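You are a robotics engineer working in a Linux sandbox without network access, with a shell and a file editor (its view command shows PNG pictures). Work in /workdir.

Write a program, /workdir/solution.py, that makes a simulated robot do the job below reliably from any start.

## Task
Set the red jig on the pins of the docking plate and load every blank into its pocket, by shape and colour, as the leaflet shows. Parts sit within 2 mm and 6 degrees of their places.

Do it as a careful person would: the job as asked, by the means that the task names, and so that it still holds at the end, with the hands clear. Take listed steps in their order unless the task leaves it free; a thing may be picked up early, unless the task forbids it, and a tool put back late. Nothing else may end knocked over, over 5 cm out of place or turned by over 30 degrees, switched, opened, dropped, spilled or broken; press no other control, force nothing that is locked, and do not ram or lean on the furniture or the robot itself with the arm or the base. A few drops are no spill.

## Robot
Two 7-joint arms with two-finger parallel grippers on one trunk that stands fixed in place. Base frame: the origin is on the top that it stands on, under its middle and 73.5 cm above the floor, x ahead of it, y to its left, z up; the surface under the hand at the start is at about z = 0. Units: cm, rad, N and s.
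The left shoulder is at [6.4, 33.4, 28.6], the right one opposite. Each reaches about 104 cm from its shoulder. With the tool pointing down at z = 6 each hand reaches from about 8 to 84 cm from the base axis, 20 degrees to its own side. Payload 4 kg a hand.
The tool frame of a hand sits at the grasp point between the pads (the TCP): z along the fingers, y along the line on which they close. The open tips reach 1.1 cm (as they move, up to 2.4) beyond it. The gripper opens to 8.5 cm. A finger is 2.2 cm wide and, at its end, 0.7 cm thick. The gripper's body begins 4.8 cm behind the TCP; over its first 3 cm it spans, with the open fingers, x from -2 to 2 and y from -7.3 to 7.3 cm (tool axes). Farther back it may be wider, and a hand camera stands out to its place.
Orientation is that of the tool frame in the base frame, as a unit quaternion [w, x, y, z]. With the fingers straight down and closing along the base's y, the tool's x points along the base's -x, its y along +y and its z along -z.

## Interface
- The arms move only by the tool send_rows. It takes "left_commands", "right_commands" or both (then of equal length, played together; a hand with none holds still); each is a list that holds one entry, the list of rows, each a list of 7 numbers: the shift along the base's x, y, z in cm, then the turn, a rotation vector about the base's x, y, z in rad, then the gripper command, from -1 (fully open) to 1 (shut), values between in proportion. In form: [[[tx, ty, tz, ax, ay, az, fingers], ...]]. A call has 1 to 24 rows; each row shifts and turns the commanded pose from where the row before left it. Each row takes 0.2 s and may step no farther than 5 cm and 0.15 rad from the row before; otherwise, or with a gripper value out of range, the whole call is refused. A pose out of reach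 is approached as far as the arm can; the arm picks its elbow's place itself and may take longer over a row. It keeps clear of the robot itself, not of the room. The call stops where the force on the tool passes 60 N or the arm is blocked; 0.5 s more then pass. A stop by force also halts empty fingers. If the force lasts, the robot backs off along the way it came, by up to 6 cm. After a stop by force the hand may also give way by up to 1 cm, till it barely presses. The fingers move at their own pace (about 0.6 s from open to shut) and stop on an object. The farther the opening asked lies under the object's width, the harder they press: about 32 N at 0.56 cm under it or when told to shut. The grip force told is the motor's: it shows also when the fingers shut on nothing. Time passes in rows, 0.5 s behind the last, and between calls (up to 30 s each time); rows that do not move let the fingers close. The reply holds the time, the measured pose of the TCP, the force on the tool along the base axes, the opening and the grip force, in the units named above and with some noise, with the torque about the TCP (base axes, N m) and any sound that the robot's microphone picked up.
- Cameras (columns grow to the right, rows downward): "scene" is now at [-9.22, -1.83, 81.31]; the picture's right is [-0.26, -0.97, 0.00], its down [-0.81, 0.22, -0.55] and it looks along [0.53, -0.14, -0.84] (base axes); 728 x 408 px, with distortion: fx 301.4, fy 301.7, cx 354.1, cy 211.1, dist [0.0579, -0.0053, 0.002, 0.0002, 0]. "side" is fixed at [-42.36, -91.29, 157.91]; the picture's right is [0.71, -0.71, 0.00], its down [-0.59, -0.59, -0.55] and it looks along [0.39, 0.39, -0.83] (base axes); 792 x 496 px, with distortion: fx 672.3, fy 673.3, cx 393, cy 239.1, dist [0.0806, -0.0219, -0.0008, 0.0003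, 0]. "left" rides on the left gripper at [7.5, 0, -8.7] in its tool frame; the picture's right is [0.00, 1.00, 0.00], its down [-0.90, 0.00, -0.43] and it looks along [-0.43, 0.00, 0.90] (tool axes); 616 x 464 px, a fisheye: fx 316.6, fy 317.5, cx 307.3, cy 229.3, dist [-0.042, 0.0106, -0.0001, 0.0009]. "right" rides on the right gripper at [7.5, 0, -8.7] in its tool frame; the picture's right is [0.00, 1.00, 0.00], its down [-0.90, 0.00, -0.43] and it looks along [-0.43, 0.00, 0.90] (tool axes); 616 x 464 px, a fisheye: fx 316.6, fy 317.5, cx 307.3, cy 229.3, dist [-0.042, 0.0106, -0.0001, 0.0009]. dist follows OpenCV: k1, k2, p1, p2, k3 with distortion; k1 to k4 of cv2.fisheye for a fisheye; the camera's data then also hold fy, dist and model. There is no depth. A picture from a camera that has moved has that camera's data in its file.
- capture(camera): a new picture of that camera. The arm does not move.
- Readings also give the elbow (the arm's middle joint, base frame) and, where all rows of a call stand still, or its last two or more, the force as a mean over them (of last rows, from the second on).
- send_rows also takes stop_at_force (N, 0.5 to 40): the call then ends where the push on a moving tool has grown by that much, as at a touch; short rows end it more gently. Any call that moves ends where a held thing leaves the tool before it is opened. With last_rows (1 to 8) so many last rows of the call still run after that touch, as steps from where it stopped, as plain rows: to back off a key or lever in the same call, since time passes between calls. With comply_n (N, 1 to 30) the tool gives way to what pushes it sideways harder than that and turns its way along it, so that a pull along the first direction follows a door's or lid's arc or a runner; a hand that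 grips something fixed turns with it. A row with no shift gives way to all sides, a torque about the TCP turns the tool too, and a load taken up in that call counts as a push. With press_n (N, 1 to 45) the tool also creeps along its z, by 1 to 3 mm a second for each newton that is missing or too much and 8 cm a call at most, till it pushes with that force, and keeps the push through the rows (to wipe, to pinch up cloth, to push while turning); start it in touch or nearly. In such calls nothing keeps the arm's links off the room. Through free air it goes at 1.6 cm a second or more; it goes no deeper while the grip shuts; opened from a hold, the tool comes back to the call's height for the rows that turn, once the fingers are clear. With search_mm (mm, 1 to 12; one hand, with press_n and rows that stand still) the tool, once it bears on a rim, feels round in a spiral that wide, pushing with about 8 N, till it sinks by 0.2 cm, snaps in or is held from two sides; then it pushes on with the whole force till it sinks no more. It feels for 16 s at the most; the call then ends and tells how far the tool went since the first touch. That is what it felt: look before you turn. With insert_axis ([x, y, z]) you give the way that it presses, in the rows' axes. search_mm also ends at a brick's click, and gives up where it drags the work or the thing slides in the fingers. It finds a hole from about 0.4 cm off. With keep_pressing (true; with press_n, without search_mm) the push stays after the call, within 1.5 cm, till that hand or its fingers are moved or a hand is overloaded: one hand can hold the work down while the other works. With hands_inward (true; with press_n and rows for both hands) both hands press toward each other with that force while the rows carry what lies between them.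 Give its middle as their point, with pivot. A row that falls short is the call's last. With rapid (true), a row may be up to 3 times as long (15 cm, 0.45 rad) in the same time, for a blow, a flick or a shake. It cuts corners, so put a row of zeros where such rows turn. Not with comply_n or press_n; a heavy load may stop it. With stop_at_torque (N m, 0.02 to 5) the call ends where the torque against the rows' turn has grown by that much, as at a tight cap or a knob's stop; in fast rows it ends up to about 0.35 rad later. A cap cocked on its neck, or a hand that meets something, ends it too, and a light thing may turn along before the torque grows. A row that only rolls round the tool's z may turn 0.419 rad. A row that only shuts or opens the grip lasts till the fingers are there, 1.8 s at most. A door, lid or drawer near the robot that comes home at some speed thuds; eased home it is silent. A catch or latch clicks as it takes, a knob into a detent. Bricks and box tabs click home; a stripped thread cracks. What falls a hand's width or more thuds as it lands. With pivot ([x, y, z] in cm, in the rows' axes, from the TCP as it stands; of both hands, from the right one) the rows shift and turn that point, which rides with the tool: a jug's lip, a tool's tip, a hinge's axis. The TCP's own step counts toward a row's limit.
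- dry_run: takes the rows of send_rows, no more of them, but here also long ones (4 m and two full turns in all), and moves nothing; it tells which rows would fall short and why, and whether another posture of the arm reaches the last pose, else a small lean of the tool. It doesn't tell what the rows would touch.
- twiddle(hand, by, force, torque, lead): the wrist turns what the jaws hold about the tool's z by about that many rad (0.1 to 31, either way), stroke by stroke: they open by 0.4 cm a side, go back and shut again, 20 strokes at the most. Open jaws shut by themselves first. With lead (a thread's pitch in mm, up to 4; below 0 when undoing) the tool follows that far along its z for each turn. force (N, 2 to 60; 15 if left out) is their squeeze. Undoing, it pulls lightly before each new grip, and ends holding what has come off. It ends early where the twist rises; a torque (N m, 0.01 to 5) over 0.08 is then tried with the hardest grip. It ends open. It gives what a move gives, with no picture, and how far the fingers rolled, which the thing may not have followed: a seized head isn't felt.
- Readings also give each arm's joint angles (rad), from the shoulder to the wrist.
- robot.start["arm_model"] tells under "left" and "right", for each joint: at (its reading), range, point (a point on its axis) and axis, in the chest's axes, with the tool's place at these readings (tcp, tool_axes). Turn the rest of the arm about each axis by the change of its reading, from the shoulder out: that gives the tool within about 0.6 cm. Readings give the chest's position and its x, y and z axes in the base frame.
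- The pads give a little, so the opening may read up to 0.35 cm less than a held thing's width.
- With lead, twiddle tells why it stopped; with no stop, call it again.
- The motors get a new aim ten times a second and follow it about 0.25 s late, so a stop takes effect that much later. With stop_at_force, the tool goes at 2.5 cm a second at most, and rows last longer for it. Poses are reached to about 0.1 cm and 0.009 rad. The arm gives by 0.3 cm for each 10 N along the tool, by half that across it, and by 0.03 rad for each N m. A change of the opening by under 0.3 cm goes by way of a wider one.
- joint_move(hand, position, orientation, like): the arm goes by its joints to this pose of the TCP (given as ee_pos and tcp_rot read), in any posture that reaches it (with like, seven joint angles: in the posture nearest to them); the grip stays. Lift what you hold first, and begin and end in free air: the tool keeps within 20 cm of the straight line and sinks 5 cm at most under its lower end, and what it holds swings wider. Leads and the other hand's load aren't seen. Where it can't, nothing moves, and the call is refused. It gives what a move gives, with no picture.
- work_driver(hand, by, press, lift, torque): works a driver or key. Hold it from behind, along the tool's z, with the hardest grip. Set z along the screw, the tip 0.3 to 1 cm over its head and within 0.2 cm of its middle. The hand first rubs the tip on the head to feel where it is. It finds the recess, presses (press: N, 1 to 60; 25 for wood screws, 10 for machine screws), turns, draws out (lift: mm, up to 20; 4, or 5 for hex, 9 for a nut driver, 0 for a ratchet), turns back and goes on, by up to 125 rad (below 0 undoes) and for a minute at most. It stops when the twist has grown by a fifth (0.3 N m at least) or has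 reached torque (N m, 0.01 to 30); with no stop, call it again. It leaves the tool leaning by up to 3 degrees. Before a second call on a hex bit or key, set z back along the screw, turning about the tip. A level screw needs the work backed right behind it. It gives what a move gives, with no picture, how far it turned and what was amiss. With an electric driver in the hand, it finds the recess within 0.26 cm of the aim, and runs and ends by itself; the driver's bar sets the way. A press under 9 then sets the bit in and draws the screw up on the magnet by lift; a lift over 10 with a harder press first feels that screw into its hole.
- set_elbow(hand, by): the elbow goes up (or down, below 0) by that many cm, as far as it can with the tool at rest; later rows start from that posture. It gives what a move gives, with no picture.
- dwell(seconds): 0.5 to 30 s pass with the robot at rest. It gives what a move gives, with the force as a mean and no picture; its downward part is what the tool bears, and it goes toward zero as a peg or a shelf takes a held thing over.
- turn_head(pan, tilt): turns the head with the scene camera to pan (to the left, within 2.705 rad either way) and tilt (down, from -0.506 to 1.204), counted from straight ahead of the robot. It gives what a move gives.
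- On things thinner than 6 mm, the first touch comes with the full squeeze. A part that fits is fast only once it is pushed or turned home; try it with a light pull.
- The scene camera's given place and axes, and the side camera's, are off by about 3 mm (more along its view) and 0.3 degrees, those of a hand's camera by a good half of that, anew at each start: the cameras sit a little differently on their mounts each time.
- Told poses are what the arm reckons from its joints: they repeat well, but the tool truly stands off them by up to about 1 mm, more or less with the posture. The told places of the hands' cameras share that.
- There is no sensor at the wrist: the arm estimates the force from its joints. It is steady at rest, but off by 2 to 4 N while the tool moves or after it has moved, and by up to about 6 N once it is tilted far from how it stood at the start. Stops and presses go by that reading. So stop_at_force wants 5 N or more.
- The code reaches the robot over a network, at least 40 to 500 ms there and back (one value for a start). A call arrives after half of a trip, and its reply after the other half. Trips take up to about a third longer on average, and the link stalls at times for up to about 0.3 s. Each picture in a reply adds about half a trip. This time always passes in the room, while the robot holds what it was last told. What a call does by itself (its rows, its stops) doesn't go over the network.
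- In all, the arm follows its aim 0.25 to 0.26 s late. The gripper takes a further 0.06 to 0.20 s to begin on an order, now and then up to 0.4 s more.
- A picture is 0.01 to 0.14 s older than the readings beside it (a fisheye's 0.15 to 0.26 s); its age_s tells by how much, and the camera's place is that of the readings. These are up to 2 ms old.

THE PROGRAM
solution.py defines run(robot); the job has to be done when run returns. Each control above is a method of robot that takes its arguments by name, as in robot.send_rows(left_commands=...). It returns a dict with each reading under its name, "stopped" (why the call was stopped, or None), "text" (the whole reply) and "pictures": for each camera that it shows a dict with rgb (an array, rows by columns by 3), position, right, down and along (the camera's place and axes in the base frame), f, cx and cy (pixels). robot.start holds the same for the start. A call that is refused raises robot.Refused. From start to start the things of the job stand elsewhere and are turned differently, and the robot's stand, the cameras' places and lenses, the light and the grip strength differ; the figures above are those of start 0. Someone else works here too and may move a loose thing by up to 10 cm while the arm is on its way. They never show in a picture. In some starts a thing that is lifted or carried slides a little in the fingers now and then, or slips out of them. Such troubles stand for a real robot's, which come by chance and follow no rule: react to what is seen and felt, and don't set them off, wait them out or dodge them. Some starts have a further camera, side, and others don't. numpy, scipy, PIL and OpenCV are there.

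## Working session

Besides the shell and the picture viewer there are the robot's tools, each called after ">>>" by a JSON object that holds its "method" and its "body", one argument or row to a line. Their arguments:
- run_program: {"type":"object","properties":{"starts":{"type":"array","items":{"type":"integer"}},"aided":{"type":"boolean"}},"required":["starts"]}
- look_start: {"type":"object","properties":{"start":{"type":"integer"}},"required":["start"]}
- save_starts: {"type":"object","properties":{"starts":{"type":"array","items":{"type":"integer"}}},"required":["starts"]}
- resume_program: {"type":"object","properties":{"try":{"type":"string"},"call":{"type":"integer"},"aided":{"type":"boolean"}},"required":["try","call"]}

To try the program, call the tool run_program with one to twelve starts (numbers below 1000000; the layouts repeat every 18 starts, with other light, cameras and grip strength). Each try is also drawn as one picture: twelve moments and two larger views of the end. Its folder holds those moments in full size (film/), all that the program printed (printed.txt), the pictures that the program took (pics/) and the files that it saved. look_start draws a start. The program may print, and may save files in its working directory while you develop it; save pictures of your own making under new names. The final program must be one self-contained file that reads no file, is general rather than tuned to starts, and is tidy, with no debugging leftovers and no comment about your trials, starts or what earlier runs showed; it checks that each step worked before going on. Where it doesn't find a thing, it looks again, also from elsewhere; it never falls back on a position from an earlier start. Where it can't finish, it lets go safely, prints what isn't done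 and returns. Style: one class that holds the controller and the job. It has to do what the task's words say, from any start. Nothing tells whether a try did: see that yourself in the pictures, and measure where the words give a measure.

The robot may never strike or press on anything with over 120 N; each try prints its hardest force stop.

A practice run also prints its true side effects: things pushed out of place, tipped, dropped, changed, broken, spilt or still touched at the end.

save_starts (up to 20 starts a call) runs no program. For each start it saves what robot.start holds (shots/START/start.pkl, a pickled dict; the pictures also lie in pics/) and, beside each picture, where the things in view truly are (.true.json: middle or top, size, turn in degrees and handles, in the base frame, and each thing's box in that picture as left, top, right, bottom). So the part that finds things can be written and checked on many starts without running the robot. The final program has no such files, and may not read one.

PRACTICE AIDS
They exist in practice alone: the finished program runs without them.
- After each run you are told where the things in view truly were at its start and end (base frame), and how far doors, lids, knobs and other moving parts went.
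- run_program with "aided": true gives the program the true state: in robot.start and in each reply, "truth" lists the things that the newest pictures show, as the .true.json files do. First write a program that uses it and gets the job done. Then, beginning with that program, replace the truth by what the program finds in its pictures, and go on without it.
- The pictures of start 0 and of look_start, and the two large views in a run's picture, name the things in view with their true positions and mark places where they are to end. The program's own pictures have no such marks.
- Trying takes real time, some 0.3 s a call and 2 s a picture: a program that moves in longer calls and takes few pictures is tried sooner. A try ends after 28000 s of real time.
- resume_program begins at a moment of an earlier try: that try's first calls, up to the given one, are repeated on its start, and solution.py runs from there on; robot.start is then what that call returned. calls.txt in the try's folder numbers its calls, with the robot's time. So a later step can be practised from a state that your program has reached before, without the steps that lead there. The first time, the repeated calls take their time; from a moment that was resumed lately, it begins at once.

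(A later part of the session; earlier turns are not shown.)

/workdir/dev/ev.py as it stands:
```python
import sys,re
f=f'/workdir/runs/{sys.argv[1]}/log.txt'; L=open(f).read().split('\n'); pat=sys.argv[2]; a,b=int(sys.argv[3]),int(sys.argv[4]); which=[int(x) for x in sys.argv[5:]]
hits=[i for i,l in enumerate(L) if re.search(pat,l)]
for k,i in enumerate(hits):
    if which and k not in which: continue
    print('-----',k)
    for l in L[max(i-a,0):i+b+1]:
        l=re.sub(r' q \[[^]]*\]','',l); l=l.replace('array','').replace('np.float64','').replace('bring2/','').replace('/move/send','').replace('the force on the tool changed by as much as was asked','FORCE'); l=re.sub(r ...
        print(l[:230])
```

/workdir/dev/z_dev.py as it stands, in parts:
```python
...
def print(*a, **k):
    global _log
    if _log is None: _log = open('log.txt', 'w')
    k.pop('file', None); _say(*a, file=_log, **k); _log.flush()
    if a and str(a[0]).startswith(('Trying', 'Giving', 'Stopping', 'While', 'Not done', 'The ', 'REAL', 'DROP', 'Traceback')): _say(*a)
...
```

```bash
cd /workdir && cat > dev/hole.py <<'E'
import sys,re
for run in sys.argv[1:]:
    Ls=open(f'runs/{run}/log.txt').read().split('\n'); print(run, 'injected',sum('INJ' in l for l in Ls),'withdraw',sum('withdraw' in l for l in Ls))
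    for i,l in enumerate(Ls):
        if 'feel_for_hole/send' in l:
            F=lambda s:re.search(r'F (\[.*?\])',s).group(1)
            z=lambda s:re.search(r'\[ ?\S+ +\S+ +(\S+)',s.split(' r ')[-1] if ' r ' in s else s.split(' l ')[-1]).group(1)
            t=lambda s:int(re.search(r' t(\d+)/',s).group(1))
            nxt=next((x for x in Ls[i+1:i+12] if x.startswith(('SEAT','AIM','Trying'))),'')
            print(' ',next(x for x in Ls[i::-1] if x.startswith(('INJ','AIM')))[:16],Ls[i-1][:10],'z',z(Ls[i-2]),z(l),z(Ls[i+1]),'dt',t(l)-t(Ls[i-2]),F(l),'->',F(Ls[i+1]),nxt[:26])
E
python dev/hole.py 028_start6003 028_start6011; python dev/ev.py 028_start6011 "seem to sit" 1 0 | cut -c1-200; grep "SEAT 3 " runs/028_start6011/log.txt; grep -n "withdraw" runs/028_start6003/log.txt | cut -c1-200 | head -5
```

```text
028_start6003 injected 14 withdraw 0
  INJ aim 0 0.17 LOWER 0.49 z 2.41 1.961 1.961 dt 9 [-1.1, -2.7, 0.7] -> [-1.4, -3.1, 0.9] SEAT 0 white True 1.00 60 
  INJ aim 1 0.17 LOWER 0.61 z 2.56 1.94 1.94 dt 4 [-0.8, 0.3, 2.1] -> [-0.7, 0.3, 1.9] SEAT 1 white True 1.00 60 
  INJ aim 2 0.21 LOWER 0.55 z 2.44 1.86 1.86 dt 5 [-0.2, 1.0, -0.1] -> [-0.4, 0.9, -0.6] SEAT 2 white True 1.00 60 
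  INJ aim 3 0.12 LOWER 0.59 z 2.823 2.26 2.26 dt 4 [-1.8, 0.2, -1.0] -> [-1.6, 0.5, -1.5] SEAT 3 white True 0.93 56 
  INJ aim 4 0.16 LOWER 0.93 z 2.83 2.23 2.24 dt 4 [-1.1, -0.5, 2.4] -> [-0.7, -0.3, 1.5] AIM 4 blue jig [ 0.029  0.
  AIM 4 blue jig [ LOWER 0.89 z 2.81 2.23 2.23 dt 4 [-0.9, 0.0, 2.2] -> [-0.6, -0.5, 1.6] SEAT 4 blue True 0.98 47 [
  INJ aim 5 0.25 LOWER 0.44 z 2.48 1.87 1.87 dt 5 [0.0, -1.6, 2.5] -> [-0.4, -1.9, 2.3] SEAT 5 yellow True 1.00 48
  INJ aim 7 0.25 LOWER 0.62 z 2.685 2.097 2.097 dt 6 [-2.3, 0.2, 0.5] -> [-2.0, 0.1, 0.3] SEAT 7 blue True 0.98 47 [
  INJ aim 8 0.21 LOWER 0.56 z 2.908 2.325 2.326 dt 6 [-0.6, -0.5, 0.7] -> [-0.5, -0.2, 0.1] SEAT 8 gold True 0.92 44 [
  INJ aim 9 0.27 LOWER 0.46 z 2.772 2.267 2.267 dt 8 [-0.6, -0.2, 0.5] -> [-1.0, -0.4, -0.2] SEAT 9 black True 0.92 34 
  INJ aim 11 0.22 LOWER 0.65 z 2.959 2.37 2.372 dt 6 [0.5, -0.2, -0.6] -> [0.1, 0.0, -1.3] SEAT 11 black True 0.75 36
  INJ aim 12 0.23 LOWER 0.58 z 2.654 2.038 2.038 dt 6 [-2.1, -0.7, 0.0] -> [-1.7, -0.6, -0.4] SEAT 12 beech True 1.00 55
  INJ aim 13 0.21 LOWER 0.57 z 3.121 2.501 2.511 dt 6 [-2.1, -0.4, 2.6] -> [-1.6, 0.0, 1.7] SEAT 13 beech True 1.00 55
  INJ aim 14 0.21 LOWER 0.60 z 3.093 2.484 2.496 dt 5 [1.4, -1.1, 2.2] -> [0.9, -1.1, 1.9] SEAT 14 beech True 1.00 55
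028_start6011 injected 12 withdraw 0
  INJ aim 0 0.23 LOWER 0.46 z 2.38 1.93 1.93 dt 18 [0.3, 2.9, 4.8] -> [0.3, 2.9, 4.9] SEAT 0 white True 1.00 60 
  INJ aim 2 0.14 LOWER 0.76 z 2.75 2.15 2.15 dt 3 [0.5, 0.8, -0.3] -> [0.2, -0.3, 0.0] SEAT 2 white True 1.00 60 
  AIM 4 blue jig [ LOWER 0.47 z 2.41 1.95 1.95 dt 17 [-11.6, 2.7, 7.7] -> [-9.7, 4.4, 5.8] SEAT 4 blue True 0.96 46 [
  INJ aim 5 0.19 LOWER 0.61 z 2.45 1.89 1.89 dt 5 [0.3, 1.1, 0.8] -> [0.2, 0.8, 0.3] SEAT 5 yellow True 0.98 47
  INJ aim 6 0.21 LOWER 0.60 z 2.917 2.305 2.305 dt 6 [1.8, 0.7, -0.1] -> [1.3, 0.3, -0.3] SEAT 6 yellow True 1.00 36
  INJ aim 7 0.20 LOWER 0.45 z 2.4 1.931 1.931 dt 10 [-1.0, -0.1, -0.7] -> [-1.5, -0.2, -0.6] SEAT 7 blue True 0.98 47 [
  INJ aim 3 0.19 LOWER 0.50 z 2.724 2.146 2.136 dt 4 [0.1, 1.3, -0.5] -> [0.0, 2.1, -0.3] SEAT 3 white True 1.00 60 
----- 0
SEAT 3 white False 0.43 60 [-0.06 0.04 0.08 -0.03 -0.12 -0.01] 
The white blank of pocket 4 doesn't seem to sit right.
SEAT 3 white True 0.51 55 [ 0.06  0.03 -0.07 -0.02 -0.07 -0.  ] 
SEAT 3 white False 0.43 60 [-0.06  0.04  0.08 -0.03 -0.12 -0.01] 
SEAT 3 white False 0.47 44 [ 0.05  0.03  0.01 -0.02 -0.01 -0.09] 
SEAT 3 white True 1.00 60 [-0.08  0.01  0.    0.    0.    0.  ] 
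SEAT 3 white True 0.99 131 [-0.05 -0.    0.05  0.   -0.01 -0.01] 
```

```bash
cd /workdir && ls && ls dev src runs | head -120 && wc -l src/* && cat dev/build.sh && cat dev/z_dev.py
```

```text
dev
pics
runs
shots
solution.py
src
start0
dev:
a.out
b.out
base.py
build.sh
cam.py
caps.py
crop.py
det_007_start0.pkl
det_009_start16.pkl
det_009_start5.pkl
det_009_start9.pkl
det_010_start1.pkl
det_010_start12.pkl
det_010_start17.pkl
det_010_start2.pkl
det_010_start3.pkl
det_010_start9.pkl
det_shots0.pkl
det_shots1.pkl
ev.py
fin.py
final_019.py
final_022.py
fit0.py
hole.py
layouts.pkl
layouts.py
lib.py
m1.log
m2.log
mock.out
mock.py
mont.py
pock.pkl
probe.py
s1.png
s2.png
s3.png
sheet.py
src_007
src_012
src_013
src_015
src_018
src_019
src_022
src_old
sub.py
t1.py
t10.py
t11.py
t12.py
t13.py
t14.py
t15.py
t16.py
t17.py
t18.py
t19.py
t2.py
t20.py
t21.py
t22.py
t23.py
t24.py
t25.py
t26.py
t27.py
t28.py
t29.py
t3.py
t4.log
t4.py
t4b.py
t5.py
t6.py
t7.py
t8.py
t9.py
z_dev.py

runs:
002_start0
003_start0
005_start16
006_start0
007_start0
008_start0
009_start16
009_start5
009_start9
010_start1
010_start12
010_start17
010_start2
010_start3
010_start9
012_start10
012_start11
012_start4
012_start6
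012_start7
012_start8
013_start10
013_start11
013_start13
013_start14
013_start15
014_start11
014_start13
014_start15
015_start2000
015_start2001
015_start2006
015_start2007
015_start2008
015_start2010
016_start2006
016_start2008
   84 src/a_model.py
  289 src/b_geom.py
  234 src/c_vision.py
  169 src/d_blanks.py
  756 src/e_job.py
 1532 total
#!/bin/bash
cd /workdir
cat src/[a-y]_*.py > solution.py
[ "$1" = final ] || cat dev/z_dev.py >> solution.py
python -c "import ast;ast.parse(open('solution.py').read())" && wc -l solution.py


# ======== development wrapper (never in the final program)
import pickle as _pk, time as _tm, sys as _sys, traceback as _tb
np.set_printoptions(precision=2, suppress=True, linewidth=220)
_LIMIT = 20000
_DROP = 0
_JIGDROP = 0
_STAND = 0
_SKEW = 0
_AIM = 0.8
_COCK = 0
_fits = []
_fit_edges = fit_edges
def fit_edges(views, edges, pose, *a, **k):
    r = _fit_edges(views, edges, pose, *a, **k); r.first = pose; _fits.append(r); del _fits[:-12]; return r
_held = []
_fit_held = fit_held_blank
def fit_held_blank(view, kind, pose, hand):
    _held[:] = [_fit_held(view, kind, pose, hand), pose]; return _held[0]
def _drop_row(s, j, rows):
    track = np.array(j.readings[j.hand + '_ee_pos']) + np.cumsum(rows, axis=0)[:, :3]
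    over = np.flatnonzero(polygon_gap(PLATE, seen_from(j.plate, track)) < -1.0)
    if j.load.kind != 'jig' and len(over) and s.rng.random() < 0.6: return int(np.clip(over[0] - s.rng.integers(0, 2), 2, len(rows) - 4))
    return int(s.rng.uniform(0.5, 0.95) * (len(rows) - 3))
class _Proxy:
    def __init__(s, robot):
        s.r = robot; s.Refused = robot.Refused; s.n = 0; s.job = None; s.truth = robot.start.get('truth'); s.caps = []; s.t0 = _tm.time(); s.dry = 0; s.rng = np.random.default_rng(int(abs(sum(robot.start['right_ee_pos']) * 1000) + np.asarray(robot.start['pictures']['scene']['rgb'])[::7, ::7].sum()))
        s.start = {k: v for k, v in robot.start.items() if k != 'truth'}
    def __getattr__(s, name):
        f = getattr(s.r, name)
        def call(**k):
            if _tm.time() - s.t0 > _LIMIT: raise SystemExit('out of real time')
            j = s.job; h = j.hand
            st = [fr.name for fr in _tb.extract_stack()[:-1] if fr.name not in ('run', 'call', '<module>', 'wrapped', '<listcomp>')][-5:]
            drop = name == 'send_rows' and j.load and j.load.place is not None and 'grip' in st and 'follow' in st and len(k[h + '_commands'][0]) > 8 and s.rng.random() < (_JIGDROP if j.load.kind == 'jig' else _DROP)
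            if drop:
                rows = [list(x) for x in k[h + '_commands'][0]]; i = _drop_row(s, j, rows); rows = rows[:i + 4]
                for x in rows[i:]: x[6] = 1 - 2 * (j.load.width + 2.0) / FULL_OPENING
                f(**{h + '_commands': [rows]}); s.n += 1; print('DROP', j.load.kind, i, len(k[h + '_commands'][0]))
                k = {h + '_commands': [[[0.0] * 6 + rows[-1][6:]]]}
            try: r = f(**k)
            except s.Refused as e: print('   REFUSED', name, str(e)[:300]); raise
            s.n += 1
            if r.get('truth') is not None and name == 'capture': s.truth = r['truth']
            if name == 'capture':
                s.caps.append(dict(n=s.n, cam=k['camera'], stack=st, truth=r.get('truth'), pose=j.pose(), width=j.width(), mount=j.mounts.get(h), plate=j.plate, leaflet=j.leaflet,
                                   jig=j.jig and j.jig.pose.copy(), seated={i: (b.kind, b.pose) for i, b in j.seated.items()}, loose=[(b.kind, b.pose) for b in j.loose],
                                   load=j.load and (j.load.kind, j.load_pose()), astray=j.astray and (j.astray.kind, j.astray.pose), pic={a: b for a, b in r['pictures'][k['camera']].items() if a != 'rgb'}))
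                cv2.imwrite('c%04d.png' % s.n, np.asarray(r['pictures'][k['camera']]['rgb'])[:, :, ::-1]); _pk.dump(s.caps, open('caps.pkl', 'wb'))
                print(f'  [{s.n}] capture', k['camera'], '/'.join(st))
            elif name == 'dry_run':
                if 'fall short' in r['text']: print(f'  [{s.n}] dry', r['text'][:150])
            else:
                j0 = j.readings; j.readings = r; p = j.pose(); j.readings = j0
                rows = k.get(h + '_commands', [[]])[0]
                print(f'  [{s.n}] t{r["time_s"]:.0f}/{_tm.time()-s.t0:.0f} {"/".join(st[-4:])} {name if name != "send_rows" else ""}', h[0], len(rows), np.array2string(p, precision=3), 'w', r[h + '_grip_width'], 'F', r[h + '_contact_force'], 'q', np.array2string(np.array(r[h + '_joint angles']), precision=1), (r['stopped'] or '')[:200], r['text'].split('\n')[0][:200] if 'search_mm' in k else '')
            return {a: b for a, b in r.items() if a != 'truth'}
        return call
def _true(px, kind, pose):
    T = [t for t in (px.truth or []) if t['name'].startswith('red jig' if kind == 'jig' else kind) and ('blank' in t['name'] or kind == 'jig')]
    if not T: return ''
    t = min(T, key=lambda t: np.hypot(*(np.array(t['centre'][:2]) - pose[:2])))
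    c = placed([(0, 0, 0.7 if kind == 'jig' else -0.7)], pose)[0]
    return f"TRUE-est {np.array(t['centre']) - c} yaw {np.degrees(wrap(np.radians(t['yaw']) - pose[3], 2 * PI / SHAPES[kind].repeats)):.1f} tilt {t['tilt']}"
def _stand_up(job, index, rng):
    global grips_of
    kind = POCKETS[index][0]; orig = grips_of; plans = job.plans; target = job.target_of(index)
    holds, widths, costs, alike = orig(kind)
    grips_of = lambda k: (holds, widths, costs + 100 * (np.abs(np.abs(holds[:, 5]) - 0.78) > 0.01) + 100 * (holds[:, 2] < 0.1), alike)
    job.plans = lambda thing, target: [changed(q, place=None, hold=combined(inverse(thing.pose), q.pick)) for q in plans(thing, target) if abs(q.pick[5]) > 0.7]
    try: job.take(kind, target)
    finally: grips_of = orig; del job.plans
    job.load.hold[5] *= -1; job.load.hold[2] = -0.2
    job.set_down(target); b = job.astray
    print('DROP stood', kind, b.pose)
    job.astray = SimpleNamespace(kind=kind, pose=b.pose + pose_of(*rng.uniform(-3, 3, 2), 2))
def _skew(job, index, rng):
    global grips_of
    kind = POCKETS[index][0]; orig = grips_of; target = job.target_of(index)
    holds, widths, costs, alike = orig(kind)
    odd = np.array([w not in (2.6, 2.8, 3.8) for w in widths]) if SHAPES[kind] is not ROUND else np.hypot(holds[:, 0], holds[:, 1]) < 0.2
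    w = rng.choice(sorted({x for x, o in zip(widths, odd) if o})); tilt = rng.choice([-0.78, -0.52] if SHAPES[kind] is ROUND else [-0.78, -0.52, 0.0])
    grips_of = lambda k: (holds, widths, costs + 100 * ~(odd & (np.array(widths) == w)) + 50 * (np.abs(holds[:, 5] - tilt) > 0.01) - 8 * (np.hypot(holds[:, 0], holds[:, 1]) < 0.2) * (rng.random() < 0), alike)
    plans = job.plans; job.plans = lambda thing, target: [q for q in plans(thing, target) if q.place is None]
    try: job.take(kind, target)
    finally: grips_of = orig; del job.plans
    print('DROP skew', kind, w, tilt, job.load.width, job.load.hold)
_trace = trace_blank
_wrong = [1]
def trace_blank(views, kind, near, solids):
    b = _trace(views, kind, near, solids)
    if _STAND and b and kind == 'white' and _wrong and abs(axes_of(b.pose)[2, 2]) < 0.3:
        _wrong.pop(); c = placed([(0, 0, -1.4)], b.pose)[0]; b.pose = pose_of(*c, b.pose[3] + PI, *b.pose[4:]); print('DROP reversed')
    return b
_log = None
_say = print
def print(*a, **k):
    global _log
    if _log is None: _log = open('log.txt', 'w')
    k.pop('file', None); _say(*a, file=_log, **k); _log.flush()
    if a and str(a[0]).startswith(('Trying', 'Giving', 'Stopping', 'While', 'Not done', 'The ', 'REAL', 'DROP', 'Traceback')): _say(*a)
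def run(robot):
    px = _Proxy(robot); job = JigLoader(px); px.job = job
    def hook(name, after):
        f = getattr(job, name)
        def wrapped(*a, **k):
            r = None
            try:
                r = f(*a, **k); return r
            finally:
                try: after(r, *a)
                except Exception as e: print('   hook error', name, repr(e))
        setattr(job, name, wrapped)
    hook('find_fixtures', lambda r: print('FIXTURES', job.plate, job.leaflet))
    hook('calibrate', lambda r: print('CALIB', job.hand, np.array2string(job.mounts[job.hand], precision=4), np.array2string(job.jig.pose, precision=3), _true(px, 'jig', job.jig.pose)))
    hook('measure_plate', lambda r: print('PLATE', np.array2string(job.plate, precision=3), job.leaflet))
    hook('note_blanks', lambda r, *v: print('MAP', ' '.join(f'{b.kind}({b.pose[0]:.0f},{b.pose[1]:.0f}){b.score:.2f}' for b in job.loose)))
    hook('choose', lambda r, *a: print('PLAN', r and (r.kind, r.hand, round(float(r.cost), 1), r.width, r.pick, r.place, _true(px, r.kind, r.thing.pose))))
    def aim(r, i):
        if i is None: print('AIM jig', np.array2string(job.load.hold, precision=3), _true(px, 'jig', job.load_pose()))
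        else:
            jig = _fits[-10]; fit = _held[0]; pose = _held[1]
            print('AIM', i, job.load.kind, 'jig', np.array2string((jig.pose - job.jig.pose)[:4], precision=3), jig.count, '%.2f' % jig.share, 'blank', np.array2string(combined(inverse(pose), fit.pose)[:4], precision=3), fit.count, '%.2f' % fit.share, _true(px, job.load.kind, pose))
    hook('aim', aim)
    hook('lower', lambda r, p, o: print('LOWER %.2f' % r, (job.pose() - p)[:2]))
    hook('sits_in_pocket', lambda r, i, v: print('SEAT', i, POCKETS[i][0], r, '%.2f %d' % (_fits[-1].share, _fits[-1].count), _fits[-1].pose - _fits[-1].first, _true(px, POCKETS[i][0], job.target_of(i))))
    hook('find_astray', lambda r: print('ASTRAY', [(b.kind, b.pose, round(b.score, 2), _true(px, b.kind, b.pose)) for b in job.loose if b.pixel == 0], job.jig.pose))
    aim0 = job.aim; off = set()
    def aim2(index):
        place = aim0(index); job._index = index
        if index not in off and px.rng.random() < _AIM:
            a = px.rng.uniform(0, 2 * PI); d = px.rng.uniform(0.12, 0.28); place = place + pose_of(d * np.cos(a), d * np.sin(a), 0); print('INJ aim', index, '%.2f' % d)
        off.add(index); return place
    job.aim = aim2
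    release0 = job.release; cocked = set()
    def release2():
        i = getattr(job, '_index', None); job._index = None
        if i is not None and i not in cocked and px.rng.random() < _COCK * (3 if i in (5, 6, 9, 10) else 1):
            cocked.add(i); load, job.load = job.load, None; job.set_fingers(load.width + TIGHT_PLAY); side = px.rng.choice([-1, 1]) * px.rng.uniform(0.36, 0.44)
            job.move(combined(job.pose(), pose_of(0, side, 0)), stride=0.3); job.load = changed(load, width=load.width + TIGHT_PLAY)
            job.load = None; job.move(raised(job.pose(), 1.5), combined(job.pose(), pose_of(0, -side, STANDOFF)), stride=1.5, rest=2); print('DROP cock', i, load.kind); return
        return release0()
    job.release = release2
    bring = job.bring; stood = set()
    def bring2(index):
        if index is not None and index not in stood and not job.done(index) and not job.load and not job.astray and px.rng.random() < _STAND * (3 if index == 0 else 1):
            try: _stand_up(job, index, px.rng)
            except (RuntimeError, LookupError) as e: print('DROP stand failed', e)
        if index is not None and index not in stood and not job.done(index) and not job.load and not job.astray and px.rng.random() < _SKEW * (2 if index > 11 else 1):
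            try: _skew(job, index, px.rng)
            except (RuntimeError, LookupError) as e: print('DROP skew failed', POCKETS[index][0], e)
        stood.add(index); return bring(index)
    job.bring = bring2
    try: job.run()
    except BaseException: print(_tb.format_exc())
    import resource
    print('REAL %.0f s, calls %d, cpu %.0f, mem %.0f MB' % (_tm.time() - px.t0, px.n, _tm.process_time(), resource.getrusage(0).ru_maxrss / 1024))
```

```bash
cd /workdir && cat src/e_job.py
```

```text
# ---------------------------------------------------------------- the controller and the job

class JigLoader:
    """Finds the things on the bench, docks the jig and loads it; one hand works at a time."""

    def __init__(self, robot):
        self.robot, self.readings = robot, robot.start
        self.hand = "right"
        self.openings = {hand: FULL_OPENING for hand in SHOULDERS}
        self.scatter = np.zeros(6)  # the part of the last move's miss that the next move won't repeat
        self.setbacks = {hand: 0.0 for hand in SHOULDERS}  # added cost for a hand whose plans have failed
        self.misses = []  # the hand's poses at grips that have failed
        self.mounts = {}  # each hand camera's correction, once it is measured
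        self.plate = self.leaflet = None
        self.jig, self.docked = None, False
        self.loose, self.seated = [], {}  # the known blanks: lying about, and by pocket
        self.load = None  # the plan for what the hand holds
        self.astray = None  # a thing that has left the hand and has to be found again
        self.surveys = 0

    # ---- moving

    def pose(self):
        w, *xyz = self.readings[self.hand + "_tcp_rot"]
        axes = Rotation.from_quat([*xyz, w]).as_matrix() * [-1, 1, -1]
        return pose_from(np.array(self.readings[self.hand + "_ee_pos"]) - TIP * axes[:, 2], axes)

    def width(self):
        return self.readings[self.hand + "_grip_width"]

    def from_here(self, path):
        poses = np.array([self.pose() - self.scatter, *path])
        poses[:, 3] = np.unwrap(poses[:, 3])
        return poses

    def send(self, rows, **options):
        """Play rows; tells whether they ran to their end. Raises if the load has left the fingers."""
        track = self.readings[self.hand + "_ee_pos"] + np.cumsum(rows, axis=0)[:, :3]
        for first in range(0, len(rows), 24):
            self.readings = self.robot.send_rows(**{self.hand + "_commands": [rows[first:first + 24]]}, **options)
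            if self.load and abs(self.width() - self.load.width) > 0.5:
                row = np.linalg.norm(track - self.readings[self.hand + "_ee_pos"], axis=1).argmin()
                overrun = pose_of(*track[row] - track[max(row - 2, 0)])
                self.astray = SimpleNamespace(kind=self.load.kind, pose=self.load_pose() - overrun)
                load, self.load = self.load, None
                self.set_fingers(load.width + GRIP_PLAY)
                raise RuntimeError(f"the {self.astray.kind} piece slipped out of the fingers")
            if self.readings["stopped"]:
                return False
        return True

    def rest(self, count=1):
        return count * [[0.0] * 6 + [1 - 2 * self.openings[self.hand] / FULL_OPENING]]

    def move(self, *path, stride, rest=0, **options):
        """Lead the hand through poses, pausing at each corner; tells whether it got to the end."""
        poses, rows = self.from_here(path), []
        for leg in zip(poses, poses[1:]):
            if not rows or np.abs(leg[1] - leg[0]).max() > 0.01:
                rows += self.rest(len(rows) > 0) + rows_along(between(leg, stride, 0.14), self.openings[self.hand])
        arrived = self.send(rows + self.rest(rest), **options)
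        miss = (self.pose() - poses[-1])[:3]
        self.scatter[:3] = 0.6 * miss * (arrived and np.linalg.norm(miss) < 0.2)
        return arrived

    def follow(self, path):
        """Go along a path through free air and come to rest."""
        stride = 4.0 if not self.load else 2.0 if self.load.kind == "jig" else 3.0
        if not self.move(*path, stride=stride, rest=2):
            raise RuntimeError(f"the {self.hand} hand was stopped on its way: {self.readings['stopped']}")

    def rise(self, height):
        self.move(raised(self.pose(), height), stride=1.5, rest=2)

    def set_fingers(self, opening):
        self.openings[self.hand] = opening
        self.send(self.rest(2))

    def in_reach(self, path):
        rows = rows_along(between(self.from_here(path), 40, 1.6), self.openings[self.hand])
        try:
            return "fall short" not in self.robot.dry_run(**{self.hand + "_commands": [rows]})["text"]
        except self.robot.Refused:
            return False

    def raise_elbow(self):
        """Bring the elbow back to the top, which the plans count on, where it has drifted aside."""
        top = SHOULDERS[self.hand][2] + UPPER_ARM * np.cos(arm_state(self.hand, self.pose()).lean)
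        if self.readings[self.hand + "_elbow"][2] < top - 1.5:
            self.readings = self.robot.set_elbow(hand=self.hand, by=30)

    def unwind(self):
        """In free air, take out the twist that the shoulder or the wrist has gathered."""
        _, second, third, fourth, _, sixth, last = self.readings[self.hand + "_joint angles"]
        here, shoulder = self.pose()[:3], SHOULDERS[self.hand]
        twisted = second < 0 or abs(third) > 0.6 or sixth < 0 or abs(last) > 2.5
        if twisted and here[2] > 18 and sheet_gap(self.leaflet, here) > 8:
            way = np.arctan2(here[1] - shoulder[1], here[0] - shoulder[0])
            x, y, z, w = Rotation.from_matrix(axes_of(pose_of(*here, way + PI)) * [-1, 1, -1]).as_quat().tolist()
            like = np.array([-np.sign(shoulder[1]) * way, max(second, 0.3), 0, fourth, 0, abs(sixth), 0])
            with suppress(self.robot.Refused):
                self.readings = self.robot.joint_move(hand=self.hand, position=self.readings[self.hand + "_ee_pos"],
                                                      orientation=[w, x, y, z], like=like.tolist())

    # ---- planning

    def fixtures(self):
        """What stands fixed: the table, the plate and its pins, the wall, the neighbours and the robot's stand."""
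        solids = [solid(rectangle(300, 300), pose_of(0, 0, 0), floor=True), solid(PLATE, self.plate, floor=True),
                  solid(rectangle(150, 20), combined(self.plate, pose_of(0, BENCH_BACK + 20, 99)))]
        solids += [solid(regular(6, 1.1), combined(self.plate, pose_of(x, 0, PIN_HEIGHT))) for x in PINS]
        solids += [solid(rectangle(20, 99), combined(self.plate, pose_of(side * (BENCH_SIDE + 25), 0, 20)))
                   for side in (-1, 1)]
        return solids + [solid(polygon, pose_of(*top), depth) for polygon, top, depth in STAND]

    def solids(self, ignored=None):
        """All that a hand has to keep off."""
        solids = self.fixtures()
        if self.jig and self.jig is not ignored:
            solids += [solid(JIG.outline, self.jig.pose, floor=True), solid_of(self.jig)]
        return solids + [solid_of(blank) for blank in [*self.loose, *self.seated.values()] if blank is not ignored]

    def gaps(self, points, solids):
        """How far, up to 1 cm, each set of points keeps from the leaflet and from each solid."""
        gaps = [sheet_gap(self.leaflet, points) - 0.4] + [solid_gap(body, points) for body in solids]
        return np.minimum(np.stack([gap.min(axis=-1) for gap in gaps], axis=-1), 1)

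    def crowding(self, poses, points, ignored=None):
        """The cost of how close a hand comes to things at each pose; endless where it would touch."""
        gaps = self.gaps(placed(points, poses), self.solids(ignored))
        return np.where(gaps.min(axis=-1) < 0.12, np.inf, 8 * (np.maximum(0.8 - gaps, 0) ** 2).sum(axis=-1))

    def routes(self, start, goal, points, need, ignored=None):
        """Paths on which these points of the hand keep clear and the arm in its range, the easiest first."""
        ends, solids = np.array([start, goal]), self.solids(ignored)
        room = np.minimum(self.gaps(placed(points, ends), solids).min(axis=0), need) - 0.03
        least = min(arm_state(self.hand, ends).slack.min(), 0.0) - 0.02

        def passable(poses):
            arm = arm_state(self.hand, poses)
            return (arm.slack.min() >= least and np.abs(np.diff(arm.roll)).max() < 2
                    and all((self.gaps(placed(points, part), solids) >= room).all() for part in (poses[::6], poses)))

        for path in paths_between(start, goal):
            if passable(between(path, 1.5, 0.12)):
                yield list(between(path, 1000, 3.0)[1:])

    def free_routes(self, goal, opening):
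        return self.routes(self.pose(), goal, hand_points(opening), 0.95)

    def laden_routes(self, start, goal, plan):
        points = np.vstack([hand_points(plan.width), placed(skin_of(plan.kind), inverse(plan.hold))])
        return self.routes(start, goal, points, 0.6, plan.thing)

    def place_costs(self, kind, target, ignored):
        """For each grip on a thing, the hand's pose at a target, and for each hand the cost of getting there."""
        holds, widths, _, _ = grips_of(kind)
        places = combined(target, holds)
        costs = self.crowding(places, np.array([hand_points(width, TIGHT_PLAY) for width in widths]), ignored)
        costs += 25 * np.maximum(-holds[:, 5] - 0.45, 0)  # too flat a view to aim by
        return places, {hand: costs + strain(hand, places, raised(places, LIFT)) for hand in SHOULDERS}

    def plans(self, thing, target, tight=False):
        """Ways to pick a thing up, the cheapest first; those without a place need a new grip on the way.

        Tight ones open the fingers less and ignore a lean; they only get a blank out of a narrow spot.
        """
        holds, widths, costs, alike = grips_of(thing.kind)
        play = TIGHT_PLAY if tight else 2 * GRIP_PLAY if thing.kind == "jig" else GRIP_PLAY
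        picks = combined(levelled(thing.pose) if tight else thing.pose, holds)
        looks = combined(picks, pose_of(0, 0, JIG_STANDOFF if thing.kind == "jig" else STANDOFF))
        places, ends = self.place_costs(thing.kind, target, thing)
        least = min((costs + end).min() for end in ends.values())
        fingers = np.array([hand_points(width, play) for width in widths])
        costs = costs + self.crowding(picks, fingers, thing) + self.crowding(looks, fingers, thing)
        for miss in self.misses:
            costs += 6 * (np.abs(picks - miss) < [1, 1, 0.12, np.inf, np.inf, 0.08]).all(axis=1)
        plans = []
        for hand in SHOULDERS if np.isfinite(least) else ():
            rolls = arm_state(hand, picks).roll
            totals = costs + strain(hand, picks, looks, raised(picks, LIFT)) + self.setbacks[hand]
            totals += 5.0 * (hand != ("left" if thing.kind == "jig" else "right")) + 2.0 * (hand != self.hand)
            ready = self.close_to(looks) * (hand == self.hand)
            if hand == self.hand:
                totals += 0.3 * np.abs(rolls - arm_state(hand, self.pose()).roll) - ready
            turns = np.abs(rolls[:, None] - arm_state(hand, places).roll)
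            direct = np.where(alike, (totals - 1.5 * ready)[:, None] + ends[hand] + 0.3 * turns - least, np.inf)
            choices = [(direct[i, j], i, j) for i in np.argsort(direct.min(axis=1))[:10]
                       for j in np.argsort(direct[i])[:2] if not tight]
            choices += [(totals[i] + 6, i, None) for i in np.argsort(totals)[:10] if thing.kind != "jig"]
            plans += [SimpleNamespace(cost=cost, hand=hand, thing=thing, kind=thing.kind, width=widths[i],
                                      opening=widths[i] + play, look=looks[i], pick=picks[i],
                                      hold=holds[i if j is None else j], place=None if j is None else places[j])
                      for cost, i, j in choices if np.isfinite(cost)]
        return sorted(plans, key=lambda plan: plan.cost)

    def close_to(self, poses):
        """Whether the hand is all but at each of these poses."""
        offsets = poses - self.pose()
        return (np.linalg.norm(offsets[..., :3], axis=-1) < 2) & (np.abs(wrap(offsets[..., 3:])).max(axis=-1) < 0.25)

    def routed(self, plan):
        """Give a plan its paths; tells whether the arm can go all of its way."""
        plan.approach = next(self.free_routes(plan.look, plan.opening), None)
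        plan.carry = [raised(plan.pick, LIFT)]
        if plan.approach is None:
            return False
        if plan.place is None:
            return self.in_reach([*plan.approach, plan.pick, *plan.carry])
        onward = next(self.laden_routes(plan.carry[0], raised(plan.place, LIFT), plan), None)
        plan.carry += onward or []
        return onward is not None and self.in_reach([*plan.approach, plan.pick, *plan.carry, plan.place])

    def choose(self, things, target):
        """The easiest plan for one of these things that an arm can follow, or None."""
        plans = [plan for thing in things for plan in self.plans(thing, target) or self.plans(thing, target, True)]
        plans.sort(key=lambda plan: plan.cost)
        for hand in dict.fromkeys(plan.hand for plan in plans):
            self.use(hand)
            for prepare in (self.raise_elbow, self.withdraw, self.park):
                prepare()
                for plan in [plan for plan in plans if plan.hand == hand][:30]:
                    if self.routed(plan):
                        return plan
            self.setbacks[hand] += 10
        return None

    def travel(self, goals):
        """Take the empty hand to the first of these poses that it can get to; tells whether it could."""
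        self.raise_elbow()
        for goal in goals:
            for path in islice(self.free_routes(goal, self.openings[self.hand]), 2):
                if self.in_reach(path):
                    self.follow(path)
                    return True
        return False

    def views_of(self, hand, point, distance, yaw):
        """Hand poses from which its camera looks at a point, the best first."""
        aims = np.array([pose_of(*point, yaw + turn, 0, tilt) for turn in np.arange(-PI, PI, PI / 8) for tilt in TILTS])
        poses = combined(aims, pose_of(0, 0, distance))
        costs = np.abs(aims[:, 3] - yaw) + tilt_cost(aims[:, 5]) + strain(hand, poses)
        costs += self.crowding(poses, hand_points(self.openings[hand], 2.0))
        return [poses[index] for index in np.argsort(costs)[:8] if np.isfinite(costs[index])]

    def look_at(self, point, distance, yaw=None):
        """A picture of a point from about that far beyond the fingertips."""
        for prepare in (self.raise_elbow, self.withdraw, self.park):
            prepare()
            if self.travel(self.views_of(self.hand, point, distance, self.pose()[3] if yaw is None else yaw)):
                return self.capture()
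        raise RuntimeError(f"the {self.hand} hand can't get a view of {np.round(point)}")

    def look_round(self, point, distances):
        """Pictures of a point from several sides."""
        x, y = SHOULDERS[self.hand][:2] - point[:2]
        turns = np.linspace(-1.8, 1.8, len(distances)) * (1 if wrap(self.pose()[3] - np.arctan2(y, x)) < 0 else -1)
        return [self.look_at(point, distance, np.arctan2(y, x) + turn) for turn, distance in zip(turns, distances)]

    def park(self):
        """Take the hand up and aside, out of the other one's way and the scene camera's sight."""
< truncated lines 264-461 >
... isn't there."""
        view = self.capture()
        if thing.kind == "jig":
            pose = self.sight_jig(view, thing.pose)
            if pose is None:
                return self.refind_jig()
            thing.pose = pose
            return thing
        if perched(thing):
            fit = fit_edges([view], blank_edges(SHAPES[thing.kind]), thing.pose,
                            [0.15, 0.15, 0.15, 0.05, 0, 0], (7, 4, 2))
            if fit.share < 0.35:
                self.strike_off(thing)
                raise RuntimeError(f"the {thing.kind} blank isn't where it fell")
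            thing.pose = fit.pose
            return thing
        self.note_blanks(view, [thing])
        return next((blank for blank in self.loose if blank.kind == thing.kind
                     and np.linalg.norm(blank.pose[:2] - thing.pose[:2]) < 2), None)

    def load_pose(self):
        return combined(self.pose(), inverse(self.load.hold))

    def target_of(self, index):
        """Where the jig (no index) or a pocket's blank has to be."""
        return raised(self.plate, JIG_HEIGHT) if index is None else pocket_pose(index, self.jig.pose)

    def sits_in_pocket(self, index, views):
        """Whether the views show a blank lying flat and square in its pocket; several also tell its height."""
        kind, several = POCKETS[index][0], len(views) > 1
        target = pocket_pose(index, self.docked_jig(views, [body_of(kind, self.target_of(index))]))
        shape, views = SHAPES[kind], [without(view, [body_of("jig", self.jig.pose)]) for view in views]
        freedom = [0.1, 0.1, 0.2 * several, 0.03 * (shape is not ROUND), 0.1 * several, 0.1 * several]
        fit = fit_edges(views, outline(shape.outline, 0.2), target, freedom, (4, 3, 2), silhouette=several)
        x, y, z = (fit.pose - target)[:3]
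        if np.median(doubts_in(views, kind, target)) > 0.7:
            return False
        return fit.share > 0.5 and np.hypot(x, y) < 0.23 and -0.33 < z < 0.18 and apart(fit.pose, target)[1] < 0.14

    def find_astray(self):
        """Find a thing that has left the hand, wherever and however it lies."""
        kind, near = self.astray.kind, self.astray.pose
        if kind == "jig":
            self.jig.pose = pose_of(*near[:2], JIG_HEIGHT + 1.5, near[3])
            self.rise(8)
            pose = self.sight_jig(self.look_at(self.jig.pose[:3], 14), self.jig.pose)
            if pose is None:
                self.refind_jig()
            else:
                self.jig.pose = pose
        else:
            self.rise(max(9 - self.pose()[2], 0))
            self.set_fingers(FULL_OPENING)
            views = self.look_round(np.array([*near[:2], 2.0]), (10, 10, 10))
            for index, pocket in enumerate(POCKETS):
                empty = pocket[0] == kind and index not in self.seated
                if empty and apart(self.target_of(index), near)[0] < 13 and self.sits_in_pocket(index, views):
                    self.seated[index] = SimpleNamespace(kind=kind, pose=self.target_of(index))
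                    self.astray = None
                    return
            screens = [self.leaflet_corners(), body_of("jig", self.jig.pose)]
            blank = trace_blank([without(view, screens) for view in views], kind, near, self.solids())
            self.loose += [blank] if blank else []
            for view in views:
                self.note_blanks(view)
        self.astray = None

    # ---- handling

    def take(self, kind, target):
        """Find a thing of this kind, look at it closely, grip it and lift it."""
        if self.readings[self.hand + "_joint angles"][5] < -0.3:  # the wrist has flipped over
            self.park()
        self.setbacks = dict.fromkeys(SHOULDERS, 0.0)
        seen = next((blank for blank in self.loose if blank.kind == kind and perched(blank)), None)
        looks = surveys = 0
        while looks < LOOKS and surveys < SURVEYS:
            things = [self.jig] if kind == "jig" else [blank for blank in self.loose if blank.kind == kind]
            plan = seen and self.choose([seen], target) or self.choose(things, target)
            if plan is None and kind == "jig":
                break
            if plan is None:
                seen, surveys = self.survey(), surveys + 1
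            elif plan.thing is seen and self.close_to(plan.look):
                return self.grip(plan)
            else:
                self.openings[self.hand] = plan.opening
                self.follow(plan.approach)
                seen, looks = self.observe(plan.thing), looks + 1
        raise LookupError(f"no {kind} piece that a hand can take was found")

    def grip(self, plan):
        """Grip a thing and carry it along the plan's path."""
        self.openings[self.hand] = plan.opening
        over = combined(plan.pick, pose_of(0, 0, 2.8 if plan.kind == "jig" else 1.8))
        gripped = self.move(over, plan.pick, stride=0.5, stop_at_force=10)
        if gripped:
            self.set_fingers(0.0)
            gripped = self.width() > 2.3 if plan.place is None else abs(self.width() - plan.width) < 0.25
        if not gripped:
            self.misses.append(plan.pick)
            self.set_fingers(plan.opening)
            self.move(plan.look, stride=1.5)
            if plan.kind != "jig" and perched(plan.thing):
                self.strike_off(plan.thing)
            raise RuntimeError(f"the grip on the {plan.kind} piece missed")
        self.loose = [blank for blank in self.loose if blank is not plan.thing]
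        miss = combined(inverse(plan.pick), self.pose()) * [1, 0, 1, 0, 0, 1]  # the fingers square up the rest
        self.load = changed(plan, hold=combined(plan.hold, miss), width=round(self.width(), 1))
        self.follow(plan.carry)

    def carry(self, place):
        """Bring the load over a place; tells whether there was a way."""
        for path in islice(self.laden_routes(self.pose(), raised(place, LIFT), self.load), 3):
            if self.in_reach([*path, place]):
                self.follow(path)
                return True
        return False

    def lower(self, place, over):
        """Lower the load straight down from a height till it bears on something; tells how high it stopped."""
        self.move(raised(place, over), raised(place, -0.4), stride=0.3, stop_at_force=8)
        return self.pose()[2] - place[2]

    def feel_for_hole(self):
        """Search round with the load on the rim, then ease off the side load; tells the hand's height."""
        self.send(self.rest(2), press_n=10, search_mm=4, insert_axis=[0, 0, -1])
        self.move(self.pose() + pose_of(*GIVE * self.readings[self.hand + "_contact_force"]), stride=0.3, rest=1)
        return self.pose()[2]

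    def release(self):
        load, self.load = self.load, None
        self.set_fingers(load.width + TIGHT_PLAY)
        back = pose_of(0, 0, STANDOFF + 2 * (load.kind == "jig"))
        self.move(raised(self.pose(), 1.5), combined(self.pose(), back), stride=1.5, rest=2)

    def resting_places(self, target):
        """Poses for the load on the free table; first those from which a new grip brings it to its target easily."""
        load, here = self.load, self.load_pose()
        if load.kind == "jig":
            yield resting(load.thing.pose, (JIG_HEIGHT,), 0.3)
            return
        spots = placed(list(product(np.arange(-40, 50, 3), np.arange(-24, 13, 3))), self.plate) * [1, 1, 0]
        patches = spots[:, None] + level_grid(np.array([0, 0, 0.4]), 3, 1.5).reshape(-1, 3)
        spots = spots[self.gaps(patches, self.solids()).min(axis=1) > 0.95]
        poses = np.array([pose_of(x, y, BLANK_HEIGHT, here[3] + turn)
                          for x, y, _ in spots for turn in np.arange(-PI, PI, PI / 4)])
        places = combined(poses, lowering_hold(load.hold))
        costs = 0.1 * np.linalg.norm(poses[:, :2] - here[:2], axis=1) + 0.5 * np.abs(poses[:, 3] - here[3])
        costs += 0.05 * np.linalg.norm(poses[:, :2] - target[:2], axis=1)
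        costs += strain(self.hand, places, raised(places, LIFT))
        best = np.argsort(costs)[:300]
        best = best[np.isfinite(costs[best] + self.crowding(places[best], hand_points(load.width, GRIP_PLAY)))]
        put_off = []
        for pose in poses[best[::3]]:
            plans = self.plans(SimpleNamespace(kind=load.kind, pose=pose), target)
            cost = min((plan.cost for plan in plans if plan.place is not None), default=np.inf)
            if cost < 4.5:
                yield pose
            else:
                put_off.append((cost, pose))
        yield from (pose for _, pose in sorted(put_off, key=lambda pair: pair[0]))

    def set_down(self, target):
        """Put the load on a free spot of the table, to be gripped anew."""
        kind, hold = self.load.kind, self.load.hold
        for pose in islice(self.resting_places(target), 20):
            place = combined(pose, lowering_hold(hold))
            if self.carry(place):
                if self.lower(raised(place, -0.5), 1.5) < 1.5 or kind == "jig":
                    thing = SimpleNamespace(kind=kind, pose=self.load_pose(), pixel=0.0, score=SURE)
                    if abs(hold[5]) > 2:  # now on its side, where a look hardly tells its top from its foot
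                        self.loose.append(thing)
                    else:
                        self.astray = thing
                    return self.release()
                self.rise(LIFT)
        raise RuntimeError(f"there is no free spot for the {kind} piece")

    def aim(self, index):
        """Look at the load and at where it has to go; gives the hand's pose that seats it."""
        view, load, pose = self.capture(), self.load, self.load_pose()
        if load.kind == "jig":
            fit = self.fit_jig([view], pose, [0.5, 0.5, 0.3, 0.03, 0.02, 0.08], (16, 10, 6, 3, 2, 2))
            if fit.share < 0.5:
                raise RuntimeError("the jig in the hand can't be made out")
            load.hold = combined(inverse(fit.pose), self.pose())
            return combined(self.target_of(None), load.hold)
        jig = self.docked_jig([view], [body_of(load.kind, pose)])
        fit = fit_held_blank(view, load.kind, pose, self.pose())
        if fit.share < 0.4:
            raise RuntimeError(f"the {load.kind} blank has slid in the fingers")
        return combined(pocket_pose(index, jig), combined(inverse(fit.pose), self.pose()))

    def put(self, index):
        """Push the load home from over its place, feeling for the hole if it stops on the rim."""
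        depth = PIN_HEIGHT if index is None else POCKET_DEPTH
        for _ in range(2):
            place = self.aim(index)
            height = self.lower(place, depth + 0.35)
            if 0.25 < height < depth + 0.4:
                height = self.feel_for_hole() - place[2]
            if height < 0.33:
                return self.release()
            self.move(raised(self.pose(), 1.0), raised(place, LIFT), stride=1.0, rest=2)
        raise RuntimeError(f"the {self.load.kind} piece doesn't go home")

    # ---- the job

    def check_placed(self, index):
        """Check by a picture that what was just let go sits in its place."""
        target = self.target_of(index)
        if index is None:
            self.jig.pose = target
            pose = self.sight_jig(self.capture(), target)
            distance, angle = (np.inf, 0) if pose is None else apart(pose, target)
            self.docked = distance < 0.35 and angle < 0.025
            self.astray = None if self.docked else self.jig
        elif self.sits_in_pocket(index, [self.capture()]):
            self.seated[index] = SimpleNamespace(kind=POCKETS[index][0], pose=target)
        else:
            self.astray = SimpleNamespace(kind=POCKETS[index][0], pose=target)
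        if self.astray:
            raise RuntimeError(f"the {self.astray.kind} piece doesn't seem to sit right")

    def done(self, index):
        return self.docked if index is None else index in self.seated

    def bring(self, index):
        """Bring the jig (no index) or a pocket's blank to its place, recovering from what goes wrong."""
        kind, plate_searched = "jig" if index is None else POCKETS[index][0], False
        for _ in range(ATTEMPTS):
            try:
                if self.load:
                    self.set_down(self.target_of(index))
                if self.astray:
                    self.find_astray()
                if self.done(index):
                    return
                self.take(kind, self.target_of(index))
                if self.load.place is not None:
                    self.put(index)
                    self.check_placed(index)
            except (RuntimeError, self.robot.Refused) as trouble:
                print(f"Trying again: {trouble}.")
            except LookupError as trouble:
                if plate_searched:
                    print(f"Giving this up for now: {trouble}.")
                    return
                self.astray, plate_searched = SimpleNamespace(kind=kind, pose=self.plate), True

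    def inspect(self):
        """Look at the loaded jig from three sides; what doesn't sit right counts as astray again."""
        self.openings[self.hand] = FULL_OPENING
        views = self.look_round(self.jig.pose[:3], (13, 13, 13))
        for index in list(self.seated):
            if not self.sits_in_pocket(index, views):
                print(f"The {POCKETS[index][0]} blank of pocket {index + 1} doesn't seem to sit right.")
                self.astray = self.seated.pop(index)
                self.find_astray()

    def finish(self):
        """Let go safely, take the hand clear and tell what isn't done."""
        try:
            if self.load:
                self.lower(raised(self.pose(), -8), 8)
                self.release()
            if self.plate is not None:
                self.park()
        except (RuntimeError, self.robot.Refused) as trouble:
            print(f"While taking the hand clear: {trouble}.")
        undone = [] if self.docked else ["the jig isn't on its pins"]
        undone += [f"pocket {index + 1} lacks its {pocket[0]} blank"
                   for index, pocket in enumerate(POCKETS) if not self.done(index)]
        print("Not done: " + "; ".join(undone) + "." if undone else "The jig is docked and loaded.")

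    def run(self):
        try:
            self.find_jig(self.find_fixtures())
            self.use("left")
            self.measure_plate()
            self.bring(None)
            for _ in range(3 if self.docked else 0):
                for index in range(len(POCKETS)):
                    self.bring(index)
                if not self.load:
                    self.inspect()
                if len(self.seated) == len(POCKETS):
                    break
        except Exception as trouble:  # whatever ends the job, the hand has to let go safely
            print(f"Stopping: {trouble!r}.")
        self.finish()


def run(robot):
    JigLoader(robot).run()
```

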